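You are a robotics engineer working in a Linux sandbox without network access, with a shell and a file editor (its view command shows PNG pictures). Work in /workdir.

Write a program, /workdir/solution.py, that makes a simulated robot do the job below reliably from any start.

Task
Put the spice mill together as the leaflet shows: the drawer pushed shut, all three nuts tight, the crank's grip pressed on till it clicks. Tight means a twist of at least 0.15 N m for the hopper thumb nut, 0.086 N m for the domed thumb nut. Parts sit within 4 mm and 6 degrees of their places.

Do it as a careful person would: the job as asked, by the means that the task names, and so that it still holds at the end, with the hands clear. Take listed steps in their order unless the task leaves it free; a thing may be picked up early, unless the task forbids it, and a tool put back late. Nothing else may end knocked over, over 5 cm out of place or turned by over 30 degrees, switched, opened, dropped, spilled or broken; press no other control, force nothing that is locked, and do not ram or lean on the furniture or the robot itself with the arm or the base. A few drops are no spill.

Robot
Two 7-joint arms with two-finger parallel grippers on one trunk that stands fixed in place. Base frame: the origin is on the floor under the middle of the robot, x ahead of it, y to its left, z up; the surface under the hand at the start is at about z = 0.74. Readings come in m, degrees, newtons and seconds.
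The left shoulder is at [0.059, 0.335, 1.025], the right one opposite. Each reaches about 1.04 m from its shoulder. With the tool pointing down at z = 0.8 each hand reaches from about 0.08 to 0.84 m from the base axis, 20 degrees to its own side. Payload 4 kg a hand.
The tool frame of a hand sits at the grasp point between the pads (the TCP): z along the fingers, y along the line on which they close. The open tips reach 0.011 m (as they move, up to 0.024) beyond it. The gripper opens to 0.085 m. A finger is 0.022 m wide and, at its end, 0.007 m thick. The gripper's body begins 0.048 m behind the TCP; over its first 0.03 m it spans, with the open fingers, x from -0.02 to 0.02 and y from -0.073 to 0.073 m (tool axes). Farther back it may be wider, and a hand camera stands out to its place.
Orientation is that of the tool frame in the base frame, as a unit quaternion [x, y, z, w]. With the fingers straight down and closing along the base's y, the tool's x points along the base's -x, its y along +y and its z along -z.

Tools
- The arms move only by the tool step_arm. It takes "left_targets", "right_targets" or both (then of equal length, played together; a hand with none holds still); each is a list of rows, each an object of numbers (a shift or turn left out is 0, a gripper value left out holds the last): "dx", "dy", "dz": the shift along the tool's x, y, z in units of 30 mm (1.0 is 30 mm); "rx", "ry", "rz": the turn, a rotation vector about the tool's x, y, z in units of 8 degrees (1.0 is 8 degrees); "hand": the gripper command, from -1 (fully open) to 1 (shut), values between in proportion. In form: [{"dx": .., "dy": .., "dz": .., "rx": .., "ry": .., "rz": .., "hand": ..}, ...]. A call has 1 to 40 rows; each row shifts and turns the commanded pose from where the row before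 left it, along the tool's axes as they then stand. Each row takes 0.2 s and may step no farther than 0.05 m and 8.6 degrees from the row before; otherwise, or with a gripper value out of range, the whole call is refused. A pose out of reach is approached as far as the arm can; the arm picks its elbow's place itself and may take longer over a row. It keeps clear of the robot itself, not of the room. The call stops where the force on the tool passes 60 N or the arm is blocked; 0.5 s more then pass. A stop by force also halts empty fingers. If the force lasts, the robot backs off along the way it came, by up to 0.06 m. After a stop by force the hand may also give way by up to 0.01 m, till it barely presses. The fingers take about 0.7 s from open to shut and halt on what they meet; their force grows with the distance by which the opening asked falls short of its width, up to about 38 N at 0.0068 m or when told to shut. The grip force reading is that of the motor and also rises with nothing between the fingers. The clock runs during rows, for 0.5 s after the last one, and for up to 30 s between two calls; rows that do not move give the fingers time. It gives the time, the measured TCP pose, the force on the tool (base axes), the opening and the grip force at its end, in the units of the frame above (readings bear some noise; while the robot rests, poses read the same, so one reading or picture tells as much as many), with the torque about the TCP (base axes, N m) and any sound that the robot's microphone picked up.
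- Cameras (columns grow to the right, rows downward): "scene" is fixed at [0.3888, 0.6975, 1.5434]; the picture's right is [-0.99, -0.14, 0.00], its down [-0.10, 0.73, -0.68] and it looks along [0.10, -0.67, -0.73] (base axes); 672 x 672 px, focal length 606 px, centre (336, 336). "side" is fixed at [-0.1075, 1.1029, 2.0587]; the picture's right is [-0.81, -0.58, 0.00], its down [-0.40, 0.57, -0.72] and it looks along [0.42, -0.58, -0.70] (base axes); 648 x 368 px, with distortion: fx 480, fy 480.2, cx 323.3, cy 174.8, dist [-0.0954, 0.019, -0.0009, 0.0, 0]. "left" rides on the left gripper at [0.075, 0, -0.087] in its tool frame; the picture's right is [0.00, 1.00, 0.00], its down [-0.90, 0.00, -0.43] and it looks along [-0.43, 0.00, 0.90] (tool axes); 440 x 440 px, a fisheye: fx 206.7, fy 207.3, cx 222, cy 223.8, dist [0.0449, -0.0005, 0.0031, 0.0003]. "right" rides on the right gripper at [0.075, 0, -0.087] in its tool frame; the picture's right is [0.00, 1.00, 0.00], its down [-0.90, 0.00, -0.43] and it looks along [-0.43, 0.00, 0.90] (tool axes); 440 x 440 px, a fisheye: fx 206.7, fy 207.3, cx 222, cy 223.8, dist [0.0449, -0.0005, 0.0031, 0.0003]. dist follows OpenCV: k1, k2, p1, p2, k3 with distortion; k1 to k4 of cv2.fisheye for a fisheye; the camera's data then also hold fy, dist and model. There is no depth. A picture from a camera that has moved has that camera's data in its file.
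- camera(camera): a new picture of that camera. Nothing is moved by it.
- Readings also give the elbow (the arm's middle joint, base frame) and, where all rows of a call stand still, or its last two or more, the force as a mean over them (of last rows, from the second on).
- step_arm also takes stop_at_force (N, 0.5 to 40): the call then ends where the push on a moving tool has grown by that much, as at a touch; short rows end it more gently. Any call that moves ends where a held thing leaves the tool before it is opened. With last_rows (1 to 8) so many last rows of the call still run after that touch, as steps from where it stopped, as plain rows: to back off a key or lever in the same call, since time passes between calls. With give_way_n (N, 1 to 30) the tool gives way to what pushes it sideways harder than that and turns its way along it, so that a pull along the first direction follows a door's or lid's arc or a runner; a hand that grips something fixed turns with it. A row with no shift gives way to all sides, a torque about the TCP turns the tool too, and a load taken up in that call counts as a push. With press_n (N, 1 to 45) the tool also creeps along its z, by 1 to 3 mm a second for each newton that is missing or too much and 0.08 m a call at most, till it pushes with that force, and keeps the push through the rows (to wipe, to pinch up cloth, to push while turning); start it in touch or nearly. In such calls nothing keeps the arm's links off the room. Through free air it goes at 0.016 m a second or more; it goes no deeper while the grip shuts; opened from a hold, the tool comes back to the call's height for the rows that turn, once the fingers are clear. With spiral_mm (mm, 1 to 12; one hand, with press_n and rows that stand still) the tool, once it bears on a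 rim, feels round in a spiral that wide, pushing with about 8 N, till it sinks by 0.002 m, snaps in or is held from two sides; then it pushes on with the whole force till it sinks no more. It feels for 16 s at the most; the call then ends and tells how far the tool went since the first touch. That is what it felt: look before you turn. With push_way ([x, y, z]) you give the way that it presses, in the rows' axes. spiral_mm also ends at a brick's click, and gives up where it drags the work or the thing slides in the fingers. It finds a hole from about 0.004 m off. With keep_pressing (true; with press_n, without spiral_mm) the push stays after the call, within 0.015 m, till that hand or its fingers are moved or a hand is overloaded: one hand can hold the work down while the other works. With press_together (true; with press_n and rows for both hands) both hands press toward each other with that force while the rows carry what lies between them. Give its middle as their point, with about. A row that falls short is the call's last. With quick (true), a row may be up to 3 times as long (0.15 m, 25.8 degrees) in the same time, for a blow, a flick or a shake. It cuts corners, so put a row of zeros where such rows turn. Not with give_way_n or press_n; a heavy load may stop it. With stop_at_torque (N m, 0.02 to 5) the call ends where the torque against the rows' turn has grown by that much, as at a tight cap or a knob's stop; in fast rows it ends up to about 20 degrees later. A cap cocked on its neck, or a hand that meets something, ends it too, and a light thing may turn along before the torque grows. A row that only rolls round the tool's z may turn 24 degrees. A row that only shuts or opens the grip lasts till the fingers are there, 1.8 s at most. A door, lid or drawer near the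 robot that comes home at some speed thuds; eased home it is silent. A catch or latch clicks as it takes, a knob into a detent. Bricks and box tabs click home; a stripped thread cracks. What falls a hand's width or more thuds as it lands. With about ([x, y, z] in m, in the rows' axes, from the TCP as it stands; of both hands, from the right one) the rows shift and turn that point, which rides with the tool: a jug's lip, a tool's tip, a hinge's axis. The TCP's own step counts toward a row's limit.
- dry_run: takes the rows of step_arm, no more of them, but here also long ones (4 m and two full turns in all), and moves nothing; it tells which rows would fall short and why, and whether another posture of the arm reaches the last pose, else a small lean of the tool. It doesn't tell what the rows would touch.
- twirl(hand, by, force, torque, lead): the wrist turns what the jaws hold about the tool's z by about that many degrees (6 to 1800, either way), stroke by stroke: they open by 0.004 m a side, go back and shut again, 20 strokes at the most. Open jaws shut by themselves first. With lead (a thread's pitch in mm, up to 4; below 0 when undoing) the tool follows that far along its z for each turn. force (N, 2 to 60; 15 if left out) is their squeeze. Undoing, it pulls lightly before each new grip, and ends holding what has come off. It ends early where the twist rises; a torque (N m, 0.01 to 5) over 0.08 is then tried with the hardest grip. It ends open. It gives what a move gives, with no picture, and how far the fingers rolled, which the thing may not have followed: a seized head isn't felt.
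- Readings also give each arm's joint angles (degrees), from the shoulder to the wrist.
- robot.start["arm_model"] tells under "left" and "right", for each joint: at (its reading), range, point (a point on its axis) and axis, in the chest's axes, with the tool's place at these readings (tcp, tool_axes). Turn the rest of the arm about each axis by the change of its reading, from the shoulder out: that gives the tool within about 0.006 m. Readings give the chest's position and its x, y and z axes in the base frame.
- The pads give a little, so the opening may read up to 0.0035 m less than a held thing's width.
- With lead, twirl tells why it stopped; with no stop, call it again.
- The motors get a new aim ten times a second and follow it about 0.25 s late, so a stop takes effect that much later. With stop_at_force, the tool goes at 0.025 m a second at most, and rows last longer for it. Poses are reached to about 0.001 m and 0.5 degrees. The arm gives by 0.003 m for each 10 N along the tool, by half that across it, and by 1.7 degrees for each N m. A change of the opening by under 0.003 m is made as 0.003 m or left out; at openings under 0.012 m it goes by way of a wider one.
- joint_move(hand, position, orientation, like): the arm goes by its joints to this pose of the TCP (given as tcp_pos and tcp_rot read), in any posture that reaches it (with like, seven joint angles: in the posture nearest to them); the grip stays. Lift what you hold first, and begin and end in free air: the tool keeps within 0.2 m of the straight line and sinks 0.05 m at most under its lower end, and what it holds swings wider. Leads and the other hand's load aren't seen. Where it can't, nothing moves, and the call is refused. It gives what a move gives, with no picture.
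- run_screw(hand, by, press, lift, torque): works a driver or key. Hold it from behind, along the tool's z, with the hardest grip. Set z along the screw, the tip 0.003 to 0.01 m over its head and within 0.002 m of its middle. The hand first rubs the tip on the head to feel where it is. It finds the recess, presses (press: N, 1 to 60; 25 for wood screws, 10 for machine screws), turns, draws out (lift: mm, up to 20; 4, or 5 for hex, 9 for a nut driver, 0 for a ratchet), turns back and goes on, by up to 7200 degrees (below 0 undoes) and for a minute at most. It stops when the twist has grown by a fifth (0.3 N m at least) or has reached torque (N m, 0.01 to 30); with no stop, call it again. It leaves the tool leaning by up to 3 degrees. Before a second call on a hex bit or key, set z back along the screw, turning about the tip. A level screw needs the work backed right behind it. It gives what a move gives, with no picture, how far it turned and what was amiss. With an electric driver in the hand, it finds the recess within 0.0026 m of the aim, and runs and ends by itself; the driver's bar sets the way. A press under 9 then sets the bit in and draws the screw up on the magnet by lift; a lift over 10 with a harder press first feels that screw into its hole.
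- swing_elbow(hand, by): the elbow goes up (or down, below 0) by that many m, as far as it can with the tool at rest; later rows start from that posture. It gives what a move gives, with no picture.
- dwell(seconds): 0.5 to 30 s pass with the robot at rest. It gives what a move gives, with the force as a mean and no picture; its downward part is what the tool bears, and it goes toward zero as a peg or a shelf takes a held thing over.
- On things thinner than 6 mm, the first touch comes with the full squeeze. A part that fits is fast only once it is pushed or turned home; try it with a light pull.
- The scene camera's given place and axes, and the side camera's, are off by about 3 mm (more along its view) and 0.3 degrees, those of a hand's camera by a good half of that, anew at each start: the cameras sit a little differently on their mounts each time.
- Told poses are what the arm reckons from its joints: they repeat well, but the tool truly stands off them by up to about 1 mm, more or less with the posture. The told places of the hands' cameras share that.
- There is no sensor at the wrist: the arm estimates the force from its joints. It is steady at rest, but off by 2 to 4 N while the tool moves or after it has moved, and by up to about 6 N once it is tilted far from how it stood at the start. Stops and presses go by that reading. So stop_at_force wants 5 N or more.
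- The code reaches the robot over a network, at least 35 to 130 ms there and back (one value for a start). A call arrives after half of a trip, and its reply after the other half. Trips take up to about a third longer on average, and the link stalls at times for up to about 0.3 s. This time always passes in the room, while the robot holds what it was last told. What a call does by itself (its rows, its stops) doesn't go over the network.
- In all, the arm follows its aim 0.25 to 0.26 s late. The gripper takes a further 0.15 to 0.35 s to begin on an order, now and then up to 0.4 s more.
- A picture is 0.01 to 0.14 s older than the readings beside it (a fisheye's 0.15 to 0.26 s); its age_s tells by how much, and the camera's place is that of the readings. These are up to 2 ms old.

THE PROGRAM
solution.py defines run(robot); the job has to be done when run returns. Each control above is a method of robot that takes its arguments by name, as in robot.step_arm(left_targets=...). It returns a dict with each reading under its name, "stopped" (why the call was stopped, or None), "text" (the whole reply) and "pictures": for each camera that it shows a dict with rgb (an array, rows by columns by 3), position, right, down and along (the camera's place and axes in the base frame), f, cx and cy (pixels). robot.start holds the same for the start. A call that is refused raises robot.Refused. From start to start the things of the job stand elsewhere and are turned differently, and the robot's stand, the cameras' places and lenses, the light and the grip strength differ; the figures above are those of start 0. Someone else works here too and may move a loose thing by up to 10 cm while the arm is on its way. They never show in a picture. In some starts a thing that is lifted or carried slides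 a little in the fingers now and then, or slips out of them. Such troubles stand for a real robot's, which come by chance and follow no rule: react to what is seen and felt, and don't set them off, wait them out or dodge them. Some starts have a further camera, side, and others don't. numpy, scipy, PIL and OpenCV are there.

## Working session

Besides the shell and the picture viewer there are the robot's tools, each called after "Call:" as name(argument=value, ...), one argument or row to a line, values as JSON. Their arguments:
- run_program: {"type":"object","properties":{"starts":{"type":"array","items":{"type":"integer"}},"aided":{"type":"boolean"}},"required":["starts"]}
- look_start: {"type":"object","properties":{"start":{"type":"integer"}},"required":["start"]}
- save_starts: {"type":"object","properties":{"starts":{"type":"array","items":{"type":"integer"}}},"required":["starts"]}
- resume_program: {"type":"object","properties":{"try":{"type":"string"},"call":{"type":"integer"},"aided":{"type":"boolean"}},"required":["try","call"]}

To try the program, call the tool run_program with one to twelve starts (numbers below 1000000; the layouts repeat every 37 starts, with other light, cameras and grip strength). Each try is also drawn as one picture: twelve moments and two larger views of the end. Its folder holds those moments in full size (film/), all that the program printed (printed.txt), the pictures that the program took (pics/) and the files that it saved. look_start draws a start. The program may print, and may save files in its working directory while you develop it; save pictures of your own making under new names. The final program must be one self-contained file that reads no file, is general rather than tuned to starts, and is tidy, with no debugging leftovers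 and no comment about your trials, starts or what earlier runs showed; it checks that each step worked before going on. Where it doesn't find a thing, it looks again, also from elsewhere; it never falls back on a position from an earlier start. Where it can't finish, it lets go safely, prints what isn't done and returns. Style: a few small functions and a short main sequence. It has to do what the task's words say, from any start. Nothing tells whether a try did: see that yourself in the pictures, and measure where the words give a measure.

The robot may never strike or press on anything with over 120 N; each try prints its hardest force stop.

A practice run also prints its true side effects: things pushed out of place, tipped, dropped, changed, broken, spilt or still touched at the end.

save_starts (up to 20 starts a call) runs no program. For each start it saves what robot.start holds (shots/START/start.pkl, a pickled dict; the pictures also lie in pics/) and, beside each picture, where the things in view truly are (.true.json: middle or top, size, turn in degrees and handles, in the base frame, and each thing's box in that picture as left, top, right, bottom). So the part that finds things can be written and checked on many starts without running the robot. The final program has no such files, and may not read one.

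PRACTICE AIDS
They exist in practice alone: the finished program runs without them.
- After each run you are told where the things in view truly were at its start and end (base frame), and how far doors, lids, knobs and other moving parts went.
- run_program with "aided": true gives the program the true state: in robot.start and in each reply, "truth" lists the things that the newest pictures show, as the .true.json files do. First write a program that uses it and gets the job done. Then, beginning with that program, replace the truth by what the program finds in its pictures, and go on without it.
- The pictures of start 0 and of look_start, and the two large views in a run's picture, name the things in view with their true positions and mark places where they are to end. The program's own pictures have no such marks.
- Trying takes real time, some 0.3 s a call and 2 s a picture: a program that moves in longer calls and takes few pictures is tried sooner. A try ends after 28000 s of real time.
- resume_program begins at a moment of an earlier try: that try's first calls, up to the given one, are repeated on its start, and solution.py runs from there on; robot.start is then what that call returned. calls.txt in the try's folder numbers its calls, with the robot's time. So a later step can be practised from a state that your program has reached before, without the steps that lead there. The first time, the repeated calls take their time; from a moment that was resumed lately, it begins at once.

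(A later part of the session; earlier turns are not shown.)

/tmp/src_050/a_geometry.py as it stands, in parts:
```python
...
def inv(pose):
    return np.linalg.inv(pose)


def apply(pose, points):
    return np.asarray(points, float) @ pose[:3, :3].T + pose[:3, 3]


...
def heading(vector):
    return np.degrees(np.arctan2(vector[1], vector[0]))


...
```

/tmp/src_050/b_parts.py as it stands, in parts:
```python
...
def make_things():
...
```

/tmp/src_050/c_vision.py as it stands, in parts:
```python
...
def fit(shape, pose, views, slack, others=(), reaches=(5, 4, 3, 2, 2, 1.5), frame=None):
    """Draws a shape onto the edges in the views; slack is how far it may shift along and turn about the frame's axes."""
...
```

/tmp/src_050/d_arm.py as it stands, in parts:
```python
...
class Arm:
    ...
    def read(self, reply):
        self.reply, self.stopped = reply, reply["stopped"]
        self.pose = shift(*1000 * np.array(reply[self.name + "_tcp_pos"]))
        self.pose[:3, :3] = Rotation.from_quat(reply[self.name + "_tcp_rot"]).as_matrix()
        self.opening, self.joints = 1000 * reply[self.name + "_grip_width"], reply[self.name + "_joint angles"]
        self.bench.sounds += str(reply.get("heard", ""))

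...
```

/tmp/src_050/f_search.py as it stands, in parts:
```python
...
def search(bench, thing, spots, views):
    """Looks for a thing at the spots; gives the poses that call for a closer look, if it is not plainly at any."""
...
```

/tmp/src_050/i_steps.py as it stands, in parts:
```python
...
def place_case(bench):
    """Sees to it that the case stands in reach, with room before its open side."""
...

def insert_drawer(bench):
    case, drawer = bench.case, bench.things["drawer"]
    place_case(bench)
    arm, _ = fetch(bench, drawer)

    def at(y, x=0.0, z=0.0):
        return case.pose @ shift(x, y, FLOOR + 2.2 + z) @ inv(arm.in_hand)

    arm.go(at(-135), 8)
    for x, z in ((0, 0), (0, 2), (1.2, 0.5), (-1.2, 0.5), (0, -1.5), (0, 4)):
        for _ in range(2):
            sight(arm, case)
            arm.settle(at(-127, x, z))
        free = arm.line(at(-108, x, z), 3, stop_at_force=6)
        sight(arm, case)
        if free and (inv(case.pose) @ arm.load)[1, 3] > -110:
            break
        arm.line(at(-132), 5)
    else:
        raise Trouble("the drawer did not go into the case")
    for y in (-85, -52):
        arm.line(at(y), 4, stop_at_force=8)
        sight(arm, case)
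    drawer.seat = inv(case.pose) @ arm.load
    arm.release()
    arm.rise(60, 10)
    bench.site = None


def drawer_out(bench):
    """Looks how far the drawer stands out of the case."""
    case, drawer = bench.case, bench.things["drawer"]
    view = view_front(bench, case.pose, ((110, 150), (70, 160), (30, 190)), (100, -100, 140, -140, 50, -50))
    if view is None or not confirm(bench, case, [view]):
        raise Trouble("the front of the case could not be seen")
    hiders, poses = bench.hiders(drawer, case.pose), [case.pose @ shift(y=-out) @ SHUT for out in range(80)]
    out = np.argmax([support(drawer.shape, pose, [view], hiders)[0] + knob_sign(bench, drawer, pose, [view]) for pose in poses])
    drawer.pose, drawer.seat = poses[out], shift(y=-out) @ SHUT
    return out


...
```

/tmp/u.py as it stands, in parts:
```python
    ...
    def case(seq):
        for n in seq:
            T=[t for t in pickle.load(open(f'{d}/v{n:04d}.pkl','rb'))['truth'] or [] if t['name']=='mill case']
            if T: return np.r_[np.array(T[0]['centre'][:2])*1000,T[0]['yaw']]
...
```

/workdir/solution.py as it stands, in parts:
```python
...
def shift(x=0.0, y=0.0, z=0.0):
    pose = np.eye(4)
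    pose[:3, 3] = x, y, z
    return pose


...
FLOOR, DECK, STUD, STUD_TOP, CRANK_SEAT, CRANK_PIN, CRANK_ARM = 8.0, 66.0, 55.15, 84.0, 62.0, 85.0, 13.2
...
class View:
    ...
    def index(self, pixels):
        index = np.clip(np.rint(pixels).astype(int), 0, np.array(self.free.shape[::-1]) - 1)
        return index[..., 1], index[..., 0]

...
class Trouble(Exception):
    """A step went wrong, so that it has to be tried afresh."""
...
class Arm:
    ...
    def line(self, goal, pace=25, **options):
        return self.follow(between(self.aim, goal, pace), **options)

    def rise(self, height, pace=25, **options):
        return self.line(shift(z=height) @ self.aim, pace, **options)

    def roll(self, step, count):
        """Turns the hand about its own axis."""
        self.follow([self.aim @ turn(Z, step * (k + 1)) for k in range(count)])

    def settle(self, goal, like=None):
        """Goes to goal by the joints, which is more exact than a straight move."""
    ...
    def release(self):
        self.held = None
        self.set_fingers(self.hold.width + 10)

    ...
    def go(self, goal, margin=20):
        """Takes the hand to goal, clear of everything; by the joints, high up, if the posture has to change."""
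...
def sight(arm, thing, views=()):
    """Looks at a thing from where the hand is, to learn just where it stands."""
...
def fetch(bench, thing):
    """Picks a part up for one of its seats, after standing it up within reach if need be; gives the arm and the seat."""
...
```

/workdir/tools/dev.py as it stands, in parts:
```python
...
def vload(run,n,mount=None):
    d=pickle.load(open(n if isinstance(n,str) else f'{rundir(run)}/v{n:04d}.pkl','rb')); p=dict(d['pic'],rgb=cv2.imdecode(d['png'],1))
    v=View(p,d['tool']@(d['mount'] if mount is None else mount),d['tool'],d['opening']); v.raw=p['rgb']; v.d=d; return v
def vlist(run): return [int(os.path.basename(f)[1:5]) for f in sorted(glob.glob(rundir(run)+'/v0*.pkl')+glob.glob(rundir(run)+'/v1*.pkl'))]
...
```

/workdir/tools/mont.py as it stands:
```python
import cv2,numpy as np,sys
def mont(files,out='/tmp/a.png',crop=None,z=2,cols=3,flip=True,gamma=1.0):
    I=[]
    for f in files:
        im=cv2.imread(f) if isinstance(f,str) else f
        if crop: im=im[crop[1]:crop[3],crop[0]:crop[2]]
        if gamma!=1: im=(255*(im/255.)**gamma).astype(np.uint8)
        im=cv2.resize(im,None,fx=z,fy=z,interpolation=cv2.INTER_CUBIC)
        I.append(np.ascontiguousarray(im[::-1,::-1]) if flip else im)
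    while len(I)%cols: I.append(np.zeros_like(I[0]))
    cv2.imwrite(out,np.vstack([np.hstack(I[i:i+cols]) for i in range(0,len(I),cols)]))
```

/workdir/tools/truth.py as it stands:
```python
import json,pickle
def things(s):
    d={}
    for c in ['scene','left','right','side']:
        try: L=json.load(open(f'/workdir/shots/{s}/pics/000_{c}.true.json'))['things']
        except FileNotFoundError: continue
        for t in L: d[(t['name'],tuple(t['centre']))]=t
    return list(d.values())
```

View /workdir/runs/050_start174/film.png

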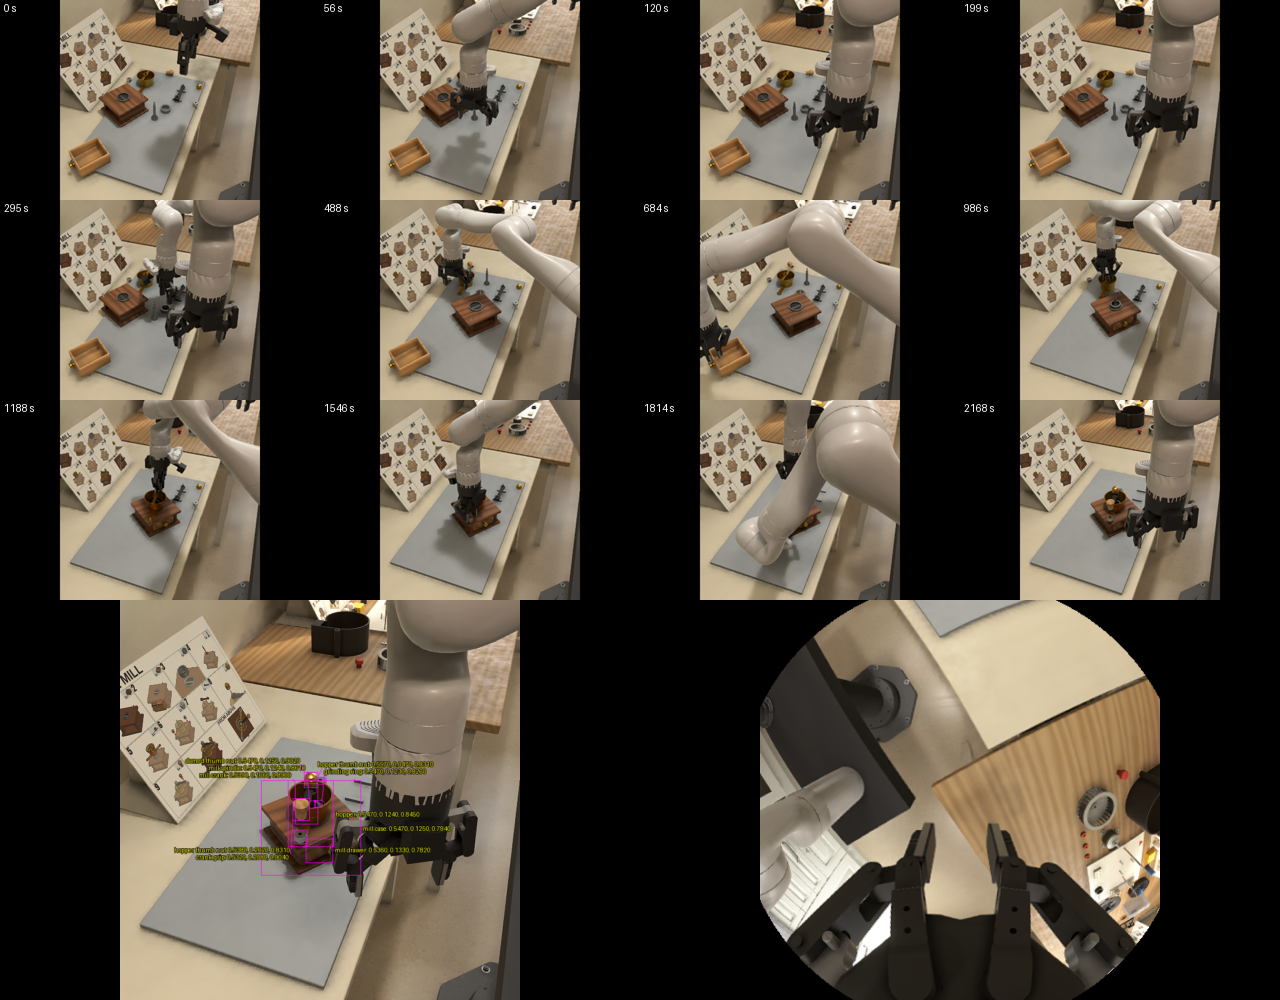

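```bash
cd /workdir && /tmp/L 050_start182 125 330 | grep -vE "confirm (hopper|grip|crank|ring|spindle|first|second|domed)" | cut -c1-150 | head -64; /tmp/C 050_start182 140 156 | cut -c1-220
```

```text
[127 226s] in hand case [-0.1  0.   0.1] [-0. -0.  0.] support 0.78 328 w 52.0 
[132 232s] confirm case 0.78 moved [ 0.4  0.  -0. ] 0.1  
[132 232s] plan_site stay [] 3s
[132 232s] STEP slide the drawer in
[132 232s] plan_site stay [] 4s
[132 232s] pick drawer left [493.  361.8 752. ] yaw -163.0 tilt 0.0
[138 247s] confirm drawer 0.61 moved [-0.5  0.8 -0. ] 0.2  
[140 249s] confirm drawer 0.61 moved [ 0.  -0.2 -0. ] 0.2  
[144 253s] in hand drawer [ 0.3 -0.   0. ] [0. 0. 0.] support 0.54 282 w 4.7 
[146 255s] in hand drawer [ 0.1 -0.   0.5] [0.  0.2 0. ] support 0.55 282 w 4.7 
[151 266s] in hand drawer [-0.3  0.  -0.2] [ 0.  -0.4 -0. ] support 0.58 282 w 4.7 
[151 266s] confirm case 0.75 moved [-1.7  0.9 -0. ] 0.2  
[153 268s] in hand drawer [-0.1  0.  -0. ] [ 0.  -0.1  0. ] support 0.58 282 w 4.7 
[153 268s] confirm case 0.75 moved [-0.5 -0.8 -0. ] 0.2  
[156 271s] in hand drawer [ 0.3  0.  -0.9] [0.  0.5 0. ] support 0.53 281 w 4.7 
[156 271s] confirm case 0.77 moved [-0.3 -2.2 -0. ] 0.7  
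[158 273s] in hand drawer [-0.2 -0.   0.9] [ 0.  -0.4 -0. ] support 0.58 282 w 4.7 
[158 273s] confirm case 0.79 moved [ 0.2  0.3 -0. ] 0.1  
[160 275s] in hand drawer [-0.  0.  0.] [ 0. -0.  0.] support 0.59 282 w 4.7 
[160 275s] confirm case 0.77 moved [-0.9  0.8 -0. ] 0.1  
[163 279s] in hand drawer [ 0.  -0.  -0.1] [ 0.  0. -0.] support 0.61 282 w 4.7 
[163 279s] confirm case 0.68 moved [-9.1 -9.6  0. ] 0.5  
[165 280s] in hand drawer [ 0.  -0.  -0.1] [0.  0.1 0. ] support 0.60 282 w 4.7 
[165 280s] confirm case 0.76 moved [-0.  -0.2 -0. ] 0.1  
[167 282s] in hand drawer [-0. -0.  0.] [ 0. -0.  0.] support 0.60 282 w 4.7 
[167 282s] confirm case 0.77 moved [-0.2 -0.4 -0. ] 0.1  
[170 286s] in hand drawer [ 0.1  0.  -0.6] [0.  0.2 0. ] support 0.55 282 w 4.7 
[170 286s] confirm case 0.80 moved [-0.9 -3.2 -0. ] 0.8  
[172 288s] in hand drawer [-0.2 -0.   0.8] [ 0.  -0.3 -0. ] support 0.58 282 w 4.7 
[172 288s] confirm case 0.78 moved [-0.2  0.7 -0. ] 0.3  
[174 290s] in hand drawer [-0.  0.  0.] [ 0. -0.  0.] support 0.57 282 w 4.7 
[174 290s] confirm case 0.78 moved [-0.2  1.1 -0. ] 0.0  
[177 294s] in hand drawer [ 0.1  0.  -0.2] [0.  0.1 0. ] support 0.59 282 w 4.7 
[177 294s] confirm case 0.74 moved [ -9.9 -10.6  -0. ] 0.3  
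[179 295s] in hand drawer [-0. -0.  0.] [ 0. -0.  0.] support 0.59 282 w 4.7 
[179 295s] confirm case 0.77 moved [ 0.2  0.3 -0. ] 0.0  
[181 297s] in hand drawer [-0. -0.  0.] [ 0. -0.  0.] support 0.59 282 w 4.7 
[181 297s] confirm case 0.75 moved [ 0.1 -0.5 -0. ] 0.1  
[184 301s] in hand drawer [ 0.2  0.  -0.6] [0.  0.3 0. ] support 0.49 281 w 4.7 
[184 301s] confirm case 0.78 moved [ 0.1 -1.9 -0. ] 0.7  
[186 303s] in hand drawer [-0.2 -0.   0.7] [ 0.  -0.4 -0. ] support 0.58 282 w 4.7 
[186 303s] confirm case 0.80 moved [ 0.3  0.7 -0. ] 0.1  
[188 305s] in hand drawer [-0.  0. -0.] [0. 0. 0.] support 0.59 282 w 4.7 
[188 305s] confirm case 0.77 moved [-1.3  0.3 -0. ] 0.1  
[191 308s] in hand drawer [ 0.  -0.  -0.1] [0.  0.1 0. ] support 0.60 282 w 4.7 
[191 308s] confirm case 0.70 moved [ -8.8 -11.3  -0. ] 0.2  
[192 311s] TROUBLE the drawer did not go into the case ['insert_drawer']
[198 321s] in hand drawer [-0.1  0.  -0. ] [ 0.  -0.2  0. ] support 0.55 282 w 4.7 
[203 327s] confirm drawer 0.74 moved [-0.2  0.5 -0. ] 0.4  
[241 365s] confirm case 0.72 moved [0.5 1.  0. ] 0.3  
[241 365s] confirm drawer 0.76 moved [ 0.1 -0.3 -0. ] 0.2  
[251 386s] confirm case 0.64 moved [ 0.2  1.1 -0. ] 0.3  
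[251 386s] openness 0.68
[257 397s] confirm case 0.64 moved [ 0.1 -3.7 -0. ] 0.7  
[257 397s] openness 0.22
[257 397s] plan_site stay [] 10s
[257 397s] pick drawer left [481.3 284.9 752. ] yaw 159.8 tilt 0.0
[263 416s] confirm drawer 0.72 moved [ 0.1 -0.2 -0. ] 0.4  
[265 418s] confirm drawer 0.72 moved [ 0.2  0.3 -0. ] 0.0  
[269 422s] in hand drawer [-0.6  0.  -0. ] [0. 0. 0.] support 0.57 289 w 5.3 
[271 424s] in hand drawer [ 0.6  0.  -0.2] [ 0.   1.2 -0. ] support 0.56 341 w 4.7 
[276 434s] in hand drawer [-0.4  0.   1.2] [ 0.  -0.9  0. ] support 0.55 289 w 4.7 
[276 434s] confirm case 0.76 moved [-0.6  2.1 -0. ] 0.6  
[278 436s] in hand drawer [0. 0. 0.] [ 0. -0.  0.] support 0.55 290 w 4.7 
141 251.4 step_arm left: 5, 'stop_at_force': 7} p=[454.8 402.9 799.5] w=19.5 F=[0.8, -2.2, 1.6]   
142 252.2 joint_move hand': 'left'} p=[454.7 402.9 799.5] w=19.5 F=[0.8, -2.3, 1.6]   
143 253.3 step_arm left: 1} p=[454.7 402.9 799.5] w=4.7 F=[0.9, -2.2, 1.6]   
145 255.2 step_arm left: 4} p=[455.  402.7 814. ] w=4.7 F=[0.2, -0.7, -2.4]   
147 dry 'every row is in reach'
148 261.4 step_arm left: 20} p=[693.4 242.5 889.4] w=4.7 F=[-0.5, -0.1, -1.5]   
149 265.1 step_arm left: 4, 'stop_at_force': 10} p=[694.2 242.8 809.7] w=4.7 F=[-0.3, 0.2, -0.3]   
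150 265.9 joint_move hand': 'left'} p=[694.1 242.8 809.8] w=4.7 F=[-0.5, 0.1, 0.0]   
152 267.5 joint_move hand': 'left'} p=[686.7 237.9 810.3] w=4.7 F=[2.2, 0.0, 0.2]   
154 269.1 joint_move hand': 'left'} p=[685.3 237.6 809.3] w=4.7 F=[1.8, -0.8, -0.5]   
155 271.0 step_arm left: 7, 'stop_at_force': 6} p=[673.2 224.5 810.2] w=4.7 F=[1.8, 0.7, -2.5]   
```

```bash
cd /workdir && /tmp/L 050_start178 485 560 | cut -c1-200 | head -14; /tmp/C 050_start178 502 505 | cut -c1-220; echo; /tmp/L 050_start188 650 690 | cut -c1-200 | head -12;  /tmp/C 050_start188 668 682 | cut -c1-200; echo; /tmp/L 050_start193 240 320 | cut -c1-200 | head -22; echo; /tmp/L 050_start183 285 345 | cut -c1-160 | head -12
```

```text
[485 1384s] TIGHT domed nut 2177
[491 1394s] STEP press the grip on
[496 1401s] confirm case 0.87 moved [ 0.5  0.6 -0. ] 0.1  
[496 1401s] reseat crank [  1.5   0.5 128. ] yaw 52.4 tilt 0.0 support 0.71 301 
[496 1401s] plan_move grip right from [ 253.3 -333.8  749.1] yaw -161.2 tilt 78.0 to -109 to [ 316. -226.  752.] yaw 140.0 tilt 0.0 leans 40 40 w 27 1s
[496 1401s] pick grip right [ 253.3 -333.8  749.1] yaw -161.2 tilt 78.0 to -109
[501 1412s] confirm grip 0.77 moved [ 1.  -1.2 -0.3] 0.2  
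[503 1414s] confirm grip 0.84 moved [ 0.3  0.1 -0.3] 1.3  
[504 1416s] TROUBLE the fingers met something at the grip ['fit_grip', 'mount', 'fetch', 'set_aside', 'pick', 'come_down']
[548 1463s] confirm case 0.59 moved [-0.5  0.   0. ] 0.1  
[548 1463s] confirm grip 0.77 moved [-1.6  1.4  0.2] 0.9  
[553 1471s] confirm case 0.87 moved [ 0.5 -0.3 -0. ] 0.1  
[553 1471s] reseat crank [  1.4   0.4 128. ] yaw 52.4 tilt 0.0 support 0.71 300 
[553 1471s] plan_move grip right from [ 253.  -333.4  748.8] yaw -157.8 tilt 76.5 to -109 to [ 315.9 -228.3  752. ] yaw 140.0 tilt 0.0 leans 38 40 w 27 0s
502 1413.5 step_arm right: 3} p=[ 243.8 -372.2  790.2] w=41.4 F=[0.5, 0.7, 0.8]   
504 1416.1 step_arm right: 5, 'stop_at_force': 7} p=[ 244.2 -371.6  770.2] w=41.4 F=[0.1, 2.0, 2.7]  stopped in row 5 (right hand): the force on the tool changed by as mu
505 1417.3 step_arm right: 1} p=[ 244.2 -371.6  770.2] w=51.4 F=[0.2, 2.3, 1.9]   

[653 1724s] confirm case 0.77 moved [ 0.4 -2.6 -0. ] 0.2  
[653 1724s] reseat crank [  0.4   0.1 128. ] yaw 138.7 tilt 0.0 support 0.65 297 
[653 1724s] plan_move grip right from [ 411.5 -133.   761.5] yaw 68.7 tilt 80.1 to 11 to [483.6 133.5 752. ] yaw 0.0 tilt 0.0 leans 33 50 w 27 6s
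[653 1724s] pick grip right [ 411.5 -133.   761.5] yaw 68.7 tilt 80.1 to 11
[662 1745s] confirm grip 0.52 moved [-0.1  4.5  0. ] 1.7  
[664 1747s] confirm grip 0.55 moved [-0.3  0.3 -0.3] 0.9  
[668 1752s] in hand grip [ 0.  0. -0.] [-0.  0.  0.] support 0.49 52 w 26.9 
[670 1754s] in hand grip [-0.  -0.  -0.1] [-0.   0.1 -0. ] support 0.58 52 w 26.9 
[673 1774s] TROUBLE it found no way there; nothing moved ['fit_grip', 'mount', 'fetch', 'set_aside', 'put_down', 'go', 'settle', '_answer']
[679 1789s] in hand grip [ 0.6 -0.  -0.5] [-0. -0.  0.] support 0.49 52 w 26.9 
[684 1795s] confirm grip 0.81 moved [-4.5 -0.5  0. ] 0.0  
669 1753.8 step_arm right: 4} p=[ 444.8 -127.5  798.7] w=26.9 F=[2.9, -1.4, -1.3]   
671 dry 'every row is in reach'
672 1774.5 step_arm right: 21} p=[467.7 134.3 803.5] w=26.9 F=[2.6, 0.4, 0.3]   
673 joint_move REFUSED it found no way there; nothing moved
674 1776.1 step_arm right: 4} p=[466.6 133.1 832.6] w=26.9 F=[3.0, 0.1, 1.3]   
675 1780.5 step_arm right: 8} p=[467.5 133.4 999.7] w=26.9 F=[3.3, 0.5, 1.3]   
676 1785.5 joint_move hand': 'right'} p=[467.4 133.7 999.8] w=26.9 F=[2.3, 0.2, 0.0]   
677 1788.0 step_arm right: 9} p=[467.3 133.3 803.2] w=26.9 F=[1.6, 0.3, 1.4]   
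678 1788.8 joint_move hand': 'right'} p=[466.7 133.3 803. ] w=26.9 F=[2.2, 0.4, 0.9]   
680 1790.5 step_arm right: 2} p=[466.7 133.6 792.7] w=26.9 F=[2.0, 1.0, 2.6]   
681 1792.3 step_arm right: 4, 'stop_at_force': 5} p=[467.3 133.4 789.8] w=26.9 F=[3.2, 0.8, 3.2]  stopped in row 4 (right hand): the force on the tool changed by as much 
682 1793.5 step_arm right: 1} p=[467.2 133.4 789.7] w=37.4 F=[3.1, 0.9, 2.7]   

[241 432s] in hand ring [-0.  -0.   0.1] [ 0. -0. -0.] support 0.74 149 w 40.9 
[241 432s] confirm case 0.74 moved [1.9 0.9 0. ] 0.1  
[243 434s] in hand ring [ 0.  -0.   0.1] [ 0. -0. -0.] support 0.75 149 w 40.9 
[243 434s] confirm case 0.74 moved [-0.1 -0.5 -0. ] 0.1  
[245 437s] sink ring -0.0
[245 437s] leave ring at [-0.3 -0.1 -0. ] yaw -0.1 tilt 0.0
[248 440s] confirm case 0.78 moved [ 0.3  0.1 -0. ] 0.1  
[248 440s] left ring credit 0.73 
[248 440s] STEP set the spindle in
[248 440s] plan_move spindle left from [694.2 113.7 754.3] yaw 170.1 tilt 97.8 to -4 to [514.4 118.1 766.8] yaw -140.0 tilt 98.0 to 40 leans 2 2 w 10 5s
[248 440s] pick spindle left [694.2 113.7 754.3] yaw 170.1 tilt 97.8 to -4
[254 452s] confirm spindle 0.49 moved [-0.3  1.5 -0.1] 0.6  
[256 454s] confirm spindle 0.45 moved [-0.2 -0.  -0.2] 1.4  
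[260 458s] in hand spindle [-0.4 -0.  -0. ] [ 0.  0. -0.] support 0.30 141 w 10.5 
[262 460s] in hand spindle [-0.  -0.  -0.1] [-0.   0.1 -0. ] support 0.44 141 w 10.5 
[267 470s] in hand spindle [-0.   0.   0.1] [ 0.   0.1 -0. ] support 0.57 141 w 10.5 
[272 475s] confirm spindle 0.33 moved [0. 0. 0.] 0.0  FAILED
[272 475s] TROUBLE the spindle is not where it was ['mount', 'fetch', 'set_aside', 'put_down', 'sight']
[312 519s] confirm case 0.65 moved [-1.6 -0.  -0. ] 0.3  
[312 519s] confirm hopper 0.67 moved [-0.3 -0.2 -0. ] 0.2  
[312 519s] confirm grip 0.79 moved [-1.  -0.6 -0.9] 3.2  
[312 519s] confirm domed nut 0.78 moved [-0.4  0.8 -0. ] 0.0  

[285 524s] in hand first nut [ 0.2 -0.  -0. ] [ 0. -0. -0.] support 0.79 69 w 21.8 
[287 526s] in hand first nut [-0.  -0.   0.2] [ 0. -0. -0.] support 0.61 69 w 21.8 
[291 534s] in hand first nut [-0. -0. -0.] [ 0. -0.  0.] support 0.74 69 w 21.8 
[291 534s] confirm case 0.73 moved [-1.4  0.4 -0. ] 0.2  
[293 536s] in hand first nut [-0.   0.   0.1] [ 0. -0.  0.] support 0.77 69 w 21.8 
[293 536s] confirm case 0.72 moved [ 0.9 -0.2 -0. ] 0.2  
[296 557s] sink first nut -3.1
[296 557s] leave first nut at [ 1.1  4.  -3.1] yaw -0.7 tilt 0.6 to 7
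[299 560s] confirm case 0.36 moved [0. 0. 0.] 0.0  FAILED
[299 560s] TROUBLE the case is not where it was ['fit_nut', 'mount', 'leave', 'sight']
[343 611s] confirm case 0.61 moved [7.  2.6 0. ] 5.3  
[343 611s] confirm grip 0.63 moved [ 0.2 -0.2 -0.1] 0.8  
```

```bash
cd /workdir && python3 - <<'E'
import glob,re
for d in sorted(glob.glob('runs/048_*')+glob.glob('runs/050_*')+glob.glob('runs/047_*')):
    L=open(d+'/log.txt').read(); C=open(d+'/calllog.txt').read().splitlines()
    m=re.search(r'\[(\d+) \d+s\] STEP slide',L); e=re.search(r'\[(\d+) \d+s\] STEP push',L)
    if not (m and e): continue
    a,b=int(m[1]),int(e[1])
    tries=[c for c in C if c.split()[0].isdigit() and a<=int(c.split()[0])<=b and "'stop_at_force': 6" in c]
    sinks=re.findall(r'\[(\d+) (\d+)s\] sink ([a-z ]+) (\S+)',L)
    sp=[c.split()[0] for c in C if 'spiral' in c[:90]]
    print(d[5:],'drawer tries',len(tries),'spirals',[next(s[2] for s in sinks if int(s[0])>=int(n)) for n in sp],'grip sinks',sum(s[2]=='grip' for s in sinks))
E
/tmp/C 050_start183 293 298 | cut -c1-420
```

```text
047_start122 drawer tries 1 spirals ['ring', 'hopper', 'crank', 'domed nut'] grip sinks 1
047_start123 drawer tries 1 spirals ['hopper', 'domed nut'] grip sinks 1
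047_start124 drawer tries 1 spirals ['hopper'] grip sinks 19
047_start125 drawer tries 1 spirals ['hopper', 'crank'] grip sinks 1
047_start126 drawer tries 1 spirals ['ring', 'hopper', 'second nut', 'crank', 'domed nut'] grip sinks 1
047_start131 drawer tries 1 spirals ['domed nut'] grip sinks 1
047_start133 drawer tries 6 spirals [] grip sinks 0
047_start134 drawer tries 1 spirals ['ring', 'crank'] grip sinks 1
047_start136 drawer tries 1 spirals ['hopper', 'hopper', 'hopper', 'hopper', 'crank', 'domed nut'] grip sinks 1
047_start138 drawer tries 1 spirals ['hopper', 'first nut', 'crank', 'domed nut'] grip sinks 1
047_start139 drawer tries 1 spirals ['hopper', 'second nut', 'domed nut'] grip sinks 1
048_start129 drawer tries 1 spirals ['hopper', 'domed nut', 'domed nut', 'domed nut', 'domed nut', 'domed nut', 'domed nut', 'domed nut'] grip sinks 1
048_start133 drawer tries 0 spirals [] grip sinks 0
048_start141 drawer tries 1 spirals ['hopper', 'hopper', 'hopper', 'hopper', 'hopper', 'hopper', 'hopper', 'hopper', 'hopper'] grip sinks 0
048_start143 drawer tries 5 spirals [] grip sinks 0
048_start145 drawer tries 2 spirals ['hopper', 'hopper', 'hopper', 'hopper', 'hopper', 'hopper'] grip sinks 0
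048_start146 drawer tries 1 spirals [] grip sinks 0
048_start147 drawer tries 4 spirals ['ring', 'hopper', 'crank', 'domed nut', 'domed nut'] grip sinks 1
048_start148 drawer tries 2 spirals ['ring', 'hopper', 'hopper', 'second nut', 'crank', 'domed nut', 'domed nut', 'domed nut', 'domed nut', 'domed nut', 'domed nut', 'domed nut', 'domed nut', 'domed nut', 'domed nut', 'domed nut'] grip sinks 3
048_start150 drawer tries 1 spirals [] grip sinks 0
048_start152 drawer tries 2 spirals ['hopper', 'first nut', 'second nut', 'crank', 'crank', 'crank', 'domed nut'] grip sinks 1
048_start155 drawer tries 1 spirals ['hopper', 'hopper', 'first nut'] grip sinks 0
048_start159 drawer tries 1 spirals ['hopper', 'second nut'] grip sinks 0
050_start169 drawer tries 1 spirals ['crank', 'domed nut'] grip sinks 1
050_start172 drawer tries 1 spirals ['second nut'] grip sinks 1
050_start174 drawer tries 1 spirals ['crank', 'domed nut'] grip sinks 1
050_start177 drawer tries 1 spirals ['hopper', 'hopper', 'crank'] grip sinks 2
050_start178 drawer tries 1 spirals ['hopper', 'crank', 'domed nut'] grip sinks 1
050_start179 drawer tries 1 spirals ['ring', 'spindle', 'hopper', 'hopper', 'hopper', 'hopper', 'hopper', 'second nut', 'crank', 'domed nut'] grip sinks 1
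050_start180 drawer tries 1 spirals ['ring', 'crank', 'domed nut'] grip sinks 1
050_start182 drawer tries 10 spirals ['hopper', 'first nut', 'crank'] grip sinks 1
050_start183 drawer tries 1 spirals ['hopper', 'hopper', 'first nut', 'crank', 'domed nut'] grip sinks 1
050_start184 drawer tries 2 spirals ['hopper', 'domed nut'] grip sinks 1
050_start188 drawer tries 1 spirals ['ring', 'hopper', 'crank'] grip sinks 1
050_start193 drawer tries 1 spirals ['hopper', 'second nut', 'crank'] grip sinks 1
294 537.4 joint_move hand': 'right'} p=[534.1 -57.9 872.3] w=21.8 F=[0.3, 0.4, 0.3]   
295 539.2 step_arm right: 7, 'stop_at_force': 5} p=[534.9 -58.2 867.1] w=21.8 F=[1.3, 1.5, 0.5]  stopped in row 6 (right hand): the force on the tool changed by as much a
296 556.8 step_arm right: 3, 'press_n': 8, 'spiral_mm': 3} p=[536.6 -61.8 857.7] w=21.1 F=[1.7, 6.6, 7.0]   [('the right tool went since the first touch', [0.0018, -0.003
297 558.4 step_arm right: 1} p=[536.6 -61.8 857.6] w=31.4 F=[0.9, 2.7, 0.2]   
298 560.2 step_arm right: 6} p=[535.8 -65.7 903.3] w=31.4 F=[1.5, 0.9, 0.1]   
```

```bash
cd /workdir && export OMP_NUM_THREADS=1 && cat > /tmp/d8.py <<'E'
import sys; sys.path.insert(0,'/workdir/tools')
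from dev import *
T=make_things(); case=T['case']; dr=T['drawer']
for d in sorted(glob.glob('runs/048_*')+glob.glob('runs/050_*')):
    d='/workdir/'+d; L=open(d+'/log.txt').read(); C=open(d+'/calllog.txt').read().splitlines()
    m=re.search(r'\[(\d+) \d+s\] STEP slide',L); e=re.search(r'\[(\d+) \d+s\] STEP push',L)
    if not (m and e): continue
    a,b=int(m[1]),int(e[1]); ns=vlist(d); print(d[-12:],end=' ')
    for i,c in enumerate([c for c in C if c.split()[0].isdigit() and a<=int(c.split()[0])<=b and "'stop_at_force': 6" in c]):
        n=int(c.split()[0]); v=vload(d,max(k for k in ns if k<n)); w=vload(d,min(k for k in ns if k>n)); w2=vload(d,min(k for k in ns if k>n+1))
        cp=v.d['poses']['case']; dp=v.d['poses']['drawer']
        hid=[(dr.shape,dp)]
        # free fits of the case and of the drawer in the view before the push
        c2=cp
        for k in range(2): c2=fit(case.shape,c2,[v],[3,3,3,.01,.01,2],hid,(3,2,1.5))
        d2=dp
        for k in range(2): d2=fit(dr.shape,d2,[v],[2,2,2,1.5,1.5,1.5],(),(3,2,1.5))
        rear=lambda c,d: apply(inv(c)@d,[0,52,0])
        mv=inv(cp)@w2.d['poses']['case']
        print(('\n             ' if i else '')+'believed',rear(cp,dp)[[0,2]].round(1),'free case',rear(c2,dp)[[0,2]].round(1),'+free drawer',rear(c2,d2)[[0,2]].round(1),'yaw %.1f'%heading((inv(c2)@d2)[:3,0]),'pushed %.1f turned %.1f'%(mv[1,3],heading(mv[:3,0])),'STOP' if 'stopped' in c else '',end='')
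    print()
E
python3 /tmp/d8.py
```

```text
048_start129 believed [ 0.1 10.3] free case [ 0.1 10.6] +free drawer [-0.1 10.6] yaw 0.3 pushed 0.1 turned 0.1 
048_start133 
048_start141 believed [-0.4  9.5] free case [-0.2  9.4] +free drawer [0.1 9.3] yaw -0.2 pushed 0.1 turned 0.2 
048_start143 believed [0.4 9.8] free case [1.4 9. ] +free drawer [1.1 8.4] yaw 0.2 pushed 15.4 turned 0.8 
             believed [-0.1 12.1] free case [ 0.4 11.6] +free drawer [ 0.4 11.3] yaw 0.2 pushed 15.3 turned 0.7 
             believed [ 1.2 11.3] free case [2.2 9.8] +free drawer [1.9 9.4] yaw 0.2 pushed 16.1 turned 1.0 
             believed [-0.1 10.7] free case [-1. 11.] +free drawer [-1.9 10.6] yaw 0.3 pushed 13.8 turned 0.5 
             believed [0.2 8. ] free case [0.7 7.2] +free drawer [0.5 6.6] yaw 0.5 pushed 0.8 turned 0.3 
048_start145 believed [ 0.3 10.5] free case [-0.1  9.3] +free drawer [0.1 9.2] yaw -0.8 pushed 2.7 turned -1.2 
             believed [ 0.  12.1] free case [-0.6 11. ] +free drawer [-0.4 10.8] yaw -0.4 pushed 0.1 turned -0.0 
048_start146 believed [-0.2 10.5] free case [-0.4 10.2] +free drawer [-0.4 10.3] yaw 0.1 pushed 0.1 turned 0.3 
048_start147 believed [0.3 9.8] free case [ 0.3 10.5] +free drawer [ 0.6 10.6] yaw -0.5 pushed 1.9 turned 1.1 
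             believed [ 0.  11.6] free case [ 0. 12.] +free drawer [-0.1 12.2] yaw -0.4 pushed 16.2 turned -0.1 
             believed [ 1.4 10.1] free case [ 1.2 10.5] +free drawer [ 1.2 10.6] yaw -0.5 pushed 2.9 turned 1.2 
             believed [-1.5 10.6] free case [-0.9 10.1] +free drawer [-0.7 10.8] yaw -0.3 pushed 0.4 turned 0.2 
048_start148 believed [-0.2 10. ] free case [-0.5 10. ] +free drawer [-0.7 10.2] yaw 0.5 pushed 3.6 turned 1.4 
             believed [-0.  12.7] free case [-0.1 12.5] +free drawer [-0.1 12.6] yaw 0.0 pushed 1.2 turned 0.7 
048_start150 believed [ 0.9 10.2] free case [ 1.2 10.7] +free drawer [ 1.3 10.5] yaw -0.2 pushed 0.5 turned -0.3 
048_start152 believed [-0.5  9.9] free case [-0.5  8.8] +free drawer [-0.9  8.7] yaw 0.6 pushed 3.3 turned -1.3 
             believed [ 0.5 11.8] free case [-0.  10.7] +free drawer [-0.5 10.6] yaw 0.2 pushed -0.1 turned 0.1 
048_start155 believed [0.  9.4] free case [-0.3  9.3] +free drawer [-0.1  9.6] yaw 0.2 pushed 0.0 turned 0.4 
048_start159 believed [ 0.3 10.3] free case [ 0.1 10.3] +free drawer [ 0.2 10. ] yaw -0.1 pushed 0.1 turned 0.0 
050_start169 believed [-0.2 10.2] free case [ 0.5 11.3] +free drawer [-0.2 10.6] yaw 0.3 pushed 0.0 turned 0.1 
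050_start172 believed [ 0.3 10. ] free case [ 0.2 10.4] +free drawer [-0.1 10.7] yaw 0.3 pushed 0.4 turned 0.0 
050_start174 believed [ 0.1 10.4] free case [ 0.3 11.4] +free drawer [ 0.1 11.3] yaw -0.0 pushed 0.6 turned 0.1 
050_start177 believed [-0.3 10.6] free case [-0.5 10.3] +free drawer [-0.4 10. ] yaw 0.2 pushed 0.0 turned -0.0 
050_start178 believed [0.1 9.9] free case [-0.  10.3] +free drawer [ 0.1 10.4] yaw -0.2 pushed 0.5 turned 0.2 
050_start179 believed [ 0.  10.6] free case [-0.1 10.7] +free drawer [-0.1 10.4] yaw 0.1 pushed 0.2 turned 0.3 
050_start180 believed [-0.   9.8] free case [-0.1  9.6] +free drawer [-0.5  9.7] yaw 0.4 pushed 0.1 turned -0.1 
050_start182 believed [ 0.4 10.5] free case [ 0.5 11.7] +free drawer [ 1.1 11.5] yaw -0.9 pushed 2.7 turned 0.9 
             believed [ 0.6 12.3] free case [ 0.5 13. ] +free drawer [ 0.9 12.9] yaw -0.7 pushed 13.2 turned -0.4 
             believed [ 1.8 10.5] free case [ 2.1 12.1] +free drawer [ 2.4 11.9] yaw -1.0 pushed 3.4 turned 0.9 
             believed [-1.3 11.1] free case [-2.1 12.4] +free drawer [-1.6 12.3] yaw -0.7 pushed 13.9 turned -0.2 
             believed [-0.3  8.7] free case [ 0.4 10.3] +free drawer [ 1. 10.] yaw -0.8 pushed 1.6 turned 0.6 
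             believed [-0.4 14.3] free case [-0.2 15.2] +free drawer [ 0.3 15. ] yaw -0.4 pushed 15.0 turned -0.3 
             believed [ 0.  10.9] free case [ 0.1 11.3] +free drawer [ 0.3 11.2] yaw -0.8 pushed 1.2 turned 0.8 
             believed [-0.2 12.5] free case [-0.  13.7] +free drawer [ 0.2 13.5] yaw -0.8 pushed 1.0 turned 1.1 
             believed [ 1.5 10.3] free case [ 0.9 11.8] +free drawer [ 1.1 11.7] yaw -0.8 pushed 1.4 turned 0.7 
             believed [-1.3 10.2] free case [-1.1 11.8] +free drawer [-0.7 11.7] yaw -0.6 pushed 0.3 turned 0.3 
050_start183 believed [0.5 9.5] free case [-0.6  9.8] +free drawer [-0.6 10.1] yaw -0.4 pushed -0.4 turned 1.1 
050_start184 believed [-0.4 11.1] free case [-0.2 11.2] +free drawer [ 0.3 11.1] yaw -0.6 pushed 3.5 turned 1.3 
             believed [-0.5 11.9] free case [ 0.2 11.6] +free drawer [ 0.8 11.4] yaw -0.2 pushed 0.4 turned 0.1 
050_start188 believed [-0.3  9.4] free case [-0.6  9. ] +free drawer [-0.7  9.8] yaw 0.1 pushed -0.3 turned -0.2 
050_start193 believed [ 0.4 10.4] free case [0.1 9.9] +free drawer [ 0.1 10.1] yaw 0.3 pushed -0.1 turned -0.0 
```

```bash
cd /workdir && export OMP_NUM_THREADS=1 && PYTHONPATH=tools python3 - <<'E'
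from sub import sub
s=open('src/i_steps.py').read()
a=s.index('def insert_drawer'); b=s.index('def drawer_out')
new='''def drawer_at(arm, y, x=0.0, z=0.0):
    """The pose of the hand that holds the drawer in line with the case, at y in its frame."""
    return arm.bench.case.pose @ shift(x, y, FLOOR + 2.2 + z) @ inv(arm.in_hand)


def start_drawer(arm):
    """Brings the drawer's back into the opening. On a miss the case gives way: far at a plate, little at a wall."""
    case, x, heights = arm.bench.case, 0.0, [0, -1.8, 1.8, -3.6, 3.6]
    arm.go(drawer_at(arm, -135), 8)
    for _ in range(8):
        for _ in range(2):
            sight(arm, case)
            arm.settle(drawer_at(arm, -127, x, heights[0]))
        before, free = case.pose, arm.line(drawer_at(arm, -108, x, heights[0]), 3, stop_at_force=6)
        sight(arm, case)
        if free and (inv(case.pose) @ arm.load)[1, 3] > -110:
            return
        if (inv(before) @ arm.load)[1, 3] < -116 or (inv(before) @ case.pose)[1, 3] > 7:
            heights = np.roll(heights, -1)
        else:
            x -= 0.9 * np.sign((inv(before) @ case.pose)[1, 0])
        arm.line(drawer_at(arm, -132), 5)
    raise Trouble("the drawer did not go into the case")


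def insert_drawer(bench):
    case, drawer = bench.case, bench.things["drawer"]
    place_case(bench)
    arm, _ = fetch(bench, drawer)
    start_drawer(arm)
    for y in (-85, -52):
        arm.line(drawer_at(arm, y), 4, stop_at_force=8)
        sight(arm, case)
    drawer.seat = inv(case.pose) @ arm.load
    arm.release()
    arm.rise(60, 10)
    bench.site = None


'''
open('src/i_steps.py','w').write(s[:a]+new+s[b:])
E
python3 tools/build.py; wc -l solution.py; awk 'length>120' solution.py | wc -l; awk 'length>130' solution.py | wc -l; python3 -m pyflakes solution.py 2>&1 | head; python3 - <<'E'
import ast,re
s=open('/workdir/solution.py').read(); t=ast.parse(s)
names=[n.name for n in ast.walk(t) if isinstance(n,(ast.FunctionDef,ast.ClassDef))]+[x.id for n in t.body if isinstance(n,ast.Assign) for tg in n.targets for x in ast.walk(tg) if isinstance(x,ast.Name)]
print('unused',[n for n in set(names) if len(re.findall(r'\b'+n+r'\b',s))<2])
print('long',[(n.name,n.end_lineno-n.lineno+1) for n in ast.walk(t) if isinstance(n,ast.FunctionDef) and n.end_lineno-n.lineno>21])
print(sum(isinstance(n,ast.FunctionDef) for n in ast.walk(t)))
E
awk 'length>120 {print FILENAME":"FNR": "$0}' src/*.py | sed 's/src\///; s/_[a-z]*.py//' | cut -c1-175
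```

```text
1901 lines
1901 solution.py
48
15
python3.13: No module named pyflakes
unused ['run']
long [('make_things', 43), ('fit', 23), ('survey', 25), ('lower', 23), ('square_spindle', 30), ('fit_dome', 24), ('holds', 27), ('route', 24)]
192
a:167:             part = tuple(map(slice, *(((np.array([solid.low, solid.high]) - self.low) / cell).astype(int) + [[0], [1]])))
b:8: GREY, WALNUT, BEECH, BRASS = (0.01, 0.02), (0.29, 0.22), (0.27, 0.39), (0.25, 0.8)  # log of red / green and green / blue
b:65:         return 62 if tilt_of(self.pose) > 20 or self.name == "crank" else self.radius + 24 + 20 * (self.name == "drawer")
b:77:         holds = [Hold(handle @ hand(self.tips + abs(lean) / 9, lean, spin, 0, self.width), self.width, 12 - abs(lean) / 1.5)
b:80:         for height, lean, spin, bite in itertools.product(np.linspace(*self.band, 5)[1:4], leans, (0, 180), (2, 6)) if self.band else ():
b:95:             holds += [Hold(shift(z=5.9) @ turn(X, side) @ hand(3, 0, spin, 0, 11.8), 11.8, 12) for side in (90, -90) for spin in (0, 180)]
b:184:     return np.sqrt(np.square(np.maximum(np.maximum(boxes[:, 0] - near, near - boxes[:, 1]), 0)).sum(2).min(initial=1600))
c:23:             cv2.fillConvexPoly(self.free, cv2.convexHull(self.project(apply(tool, frame.reshape(-1, 3))).astype(np.int32)), 0)
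c:46:         slopes = np.array([np.linalg.norm(right * np.cos(a) + down * np.sin(a), axis=2) for a in np.arange(8) * np.pi / 8])
c:102:     """Draws a shape onto the edges in the views; slack is how far it may shift along and turn about the frame's axes."""
d:87:         rows = [dict(zip(("dx", "dy", "dz", "rx", "ry", "rz"), np.r_[s[:3, 3] / 30, rotvec(s) / 8].tolist())) for s in steps]
d:122:         self.read(self.robot.step_arm(**{self.name + "_targets": [{"hand": float(np.clip(1 - 2 * opening / FULL_OPENING, -1, 1))}]}))
d:133:         if self.held and (self.opening < max(1.5, self.hold.width - 8) or re.search("left the|slipped out", self.stopped or "")):
d:185:         """Poses from here to goal in a bow, raised wherever the hand or its load comes near something, and on a long way
e:73:         return max((BOARD_TOP + part.shape.high[2] if part.pose is None else apply(part.pose, part.shape.skin)[:, 2].max()
f:72:     """The poses that the thing may have with its core at spot, also tipped over the board's edge or propped on a part."""
f:78:     tips += [turn(side[:3, 0], angle) for angle in (9, 18, 27) for side in all_round(np.eye(4), 360 / (4 + angle // 3)) if propped]
f:116:     in_sight = max(len(view.edges(thing.shape, pose, bench.hiders(thing, pose))) / (len(view.outline(thing.shape, pose)) + 1) for view in views)
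f:117:     return score * min(1, in_sight / 0.75 + (thing is bench.case)) * ~bench.is_taken(apply(pose, thing.core), thing), pose
f:156:         _, pose = best_fit(bench, thing, [pose, pose @ turn(Z, 90)], nearest_views(bench, thing, pose[:3, 3], views), (3, 2, 1.5))
g:19:     return (joints[6] / 100) ** 2 + (joints[4] / 80) ** 2 + max(0, 30 - joints[3]) / 15 + 12 / min(gap, 15) + unease(tool, hold)
g:44:     for arm, hold in itertools.product(bench.arms, thing.holds[:None if thing is bench.case else 1 + thing.period // 360]):
g:62:     return in_the_way(bench.site, points, beside)[0] | in_the_way(bench.site, points, before)[1] & (thing.name != "drawer")
g:94:             return plan_mounting(bench, thing, [site @ seat for seat in thing.seats[::1 + len(thing.seats) // 8]]) is not None
g:95:         holds = [hold for rest in thing.topples or [()] for hold in holds_to_leave(thing, *rest) if (pose @ hold.pose)[2, 2] < -0.55]
g:96:         return any(effort(arm, thing, pose, hold) < np.inf for hold in holds[::1 + len(holds) // 7] for arm in bench.arms)
g:100:     """A pose with the orientation rest, on the first of the spots that suits, in which the arm can leave the thing; or None."""
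g:104:         options = [(effort(arm, thing, pose, hold), pose) for pose in poses if arm.spans(pose @ hold.pose) and bench.room(thing, pose) > 10]
g:116:         for _, arm, hold, pose in sorted(itertools.islice(grasps(bench, thing, holds), 120), key=lambda way: way[0] + holds[way[2]]):
g:147:             plans.append((abs(joints[0][4]) / 100 + abs(joints[0][6]) / 200 - arm.side * crank[1, 0] + abs(lean - 60) / 8, arm, tool))
g:168:         if reached[:, 0].all() and reached.any(0).all() and np.all(np.abs(apply(inv(bench.board.pose), site[:3, 3])[:2]) < (115, 250)):
g:172:                 if ((under.any() or thing in near) and (moved or thing is bench.leaflet)) or (before.any() and thing is not drawer):
g:175:             cost += moved * (1.5 + np.linalg.norm(site[:3, 3] - case.pose[:3, 3]) / 200 + abs(rotvec(site @ inv(case.pose))[2]) / 300)
g:190:                     if plan_crank(bench)[0] < np.inf and any(effort(arm, drawer, site @ drawer.seats[0], hold, [case]) < np.inf
h:57:         tool = shift(*eye) @ turn(unit(np.cross(rays.mean(0), Z)), lean) @ turn(Z, yaw) @ DOWN @ shift(*-CAMERA_MOUNT[:3, 3])
h:59:         if askew < 48 and hand_gap(tool, FULL_OPENING, np.concatenate([eye + far * rays for far in range(50, 141, 6)])) > 3:
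h:105:         if pose is not None and not confirm(bench, thing, nearest_views(bench, thing, pose[:3, 3], views), PLAIN * (thing is not case)):
h:139:     """Corrects how the load sits in the hand; once lifted it can only sink, and swing about the line between the pads."""
h:145:     poses = [fit(thing.shape, pads @ shift(z=-sink) @ turn(Y, swing) @ inv(pads) @ before, [view], slack, (), (3, 2, 2, 1.5), pads)
h:147:     arm.in_hand = inv(view.tool) @ max(poses, key=lambda pose: support(thing.shape, pose, [view])[0] + 0.05 * (pose is poses[0]))
h:219:     """Picks a part up for one of its seats, after standing it up within reach if need be; gives the arm and the seat."""
h:223:         plan = tilt_of(thing.pose) < 2.5 and plan_mounting(bench, thing, [bench.case.pose @ seat for seat in thing.seats])
h:247:     """Brings the load to its seat by sight and feel; gives the seat. A spiral would only turn the crank under the grip."""
i:104:     out = np.argmax([support(drawer.shape, pose, [view], hiders)[0] + knob_sign(bench, drawer, pose, [view]) for pose in poses])
i:129:     """Screws the nut on till the twist rises to torque, and centres the open hand on it again; tells whether it rose."""
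i:161:     arm = min(bench.arms, key=lambda arm: easiest(arm, nut, nut.alike(nut.pose), nut.holds[0])[0] + (arm.aim is arm.home))
i:172:                        if (joints := arm.solve(shift(z=30) @ spindle.pose @ turn(Z, yaw - heading(spindle.seat[:3, 0])) @ hold)) is not None),
i:220:     """Easing the nut takes the spindle to the middle of its play in the crank; a push holds it there as the nut goes home."""
```

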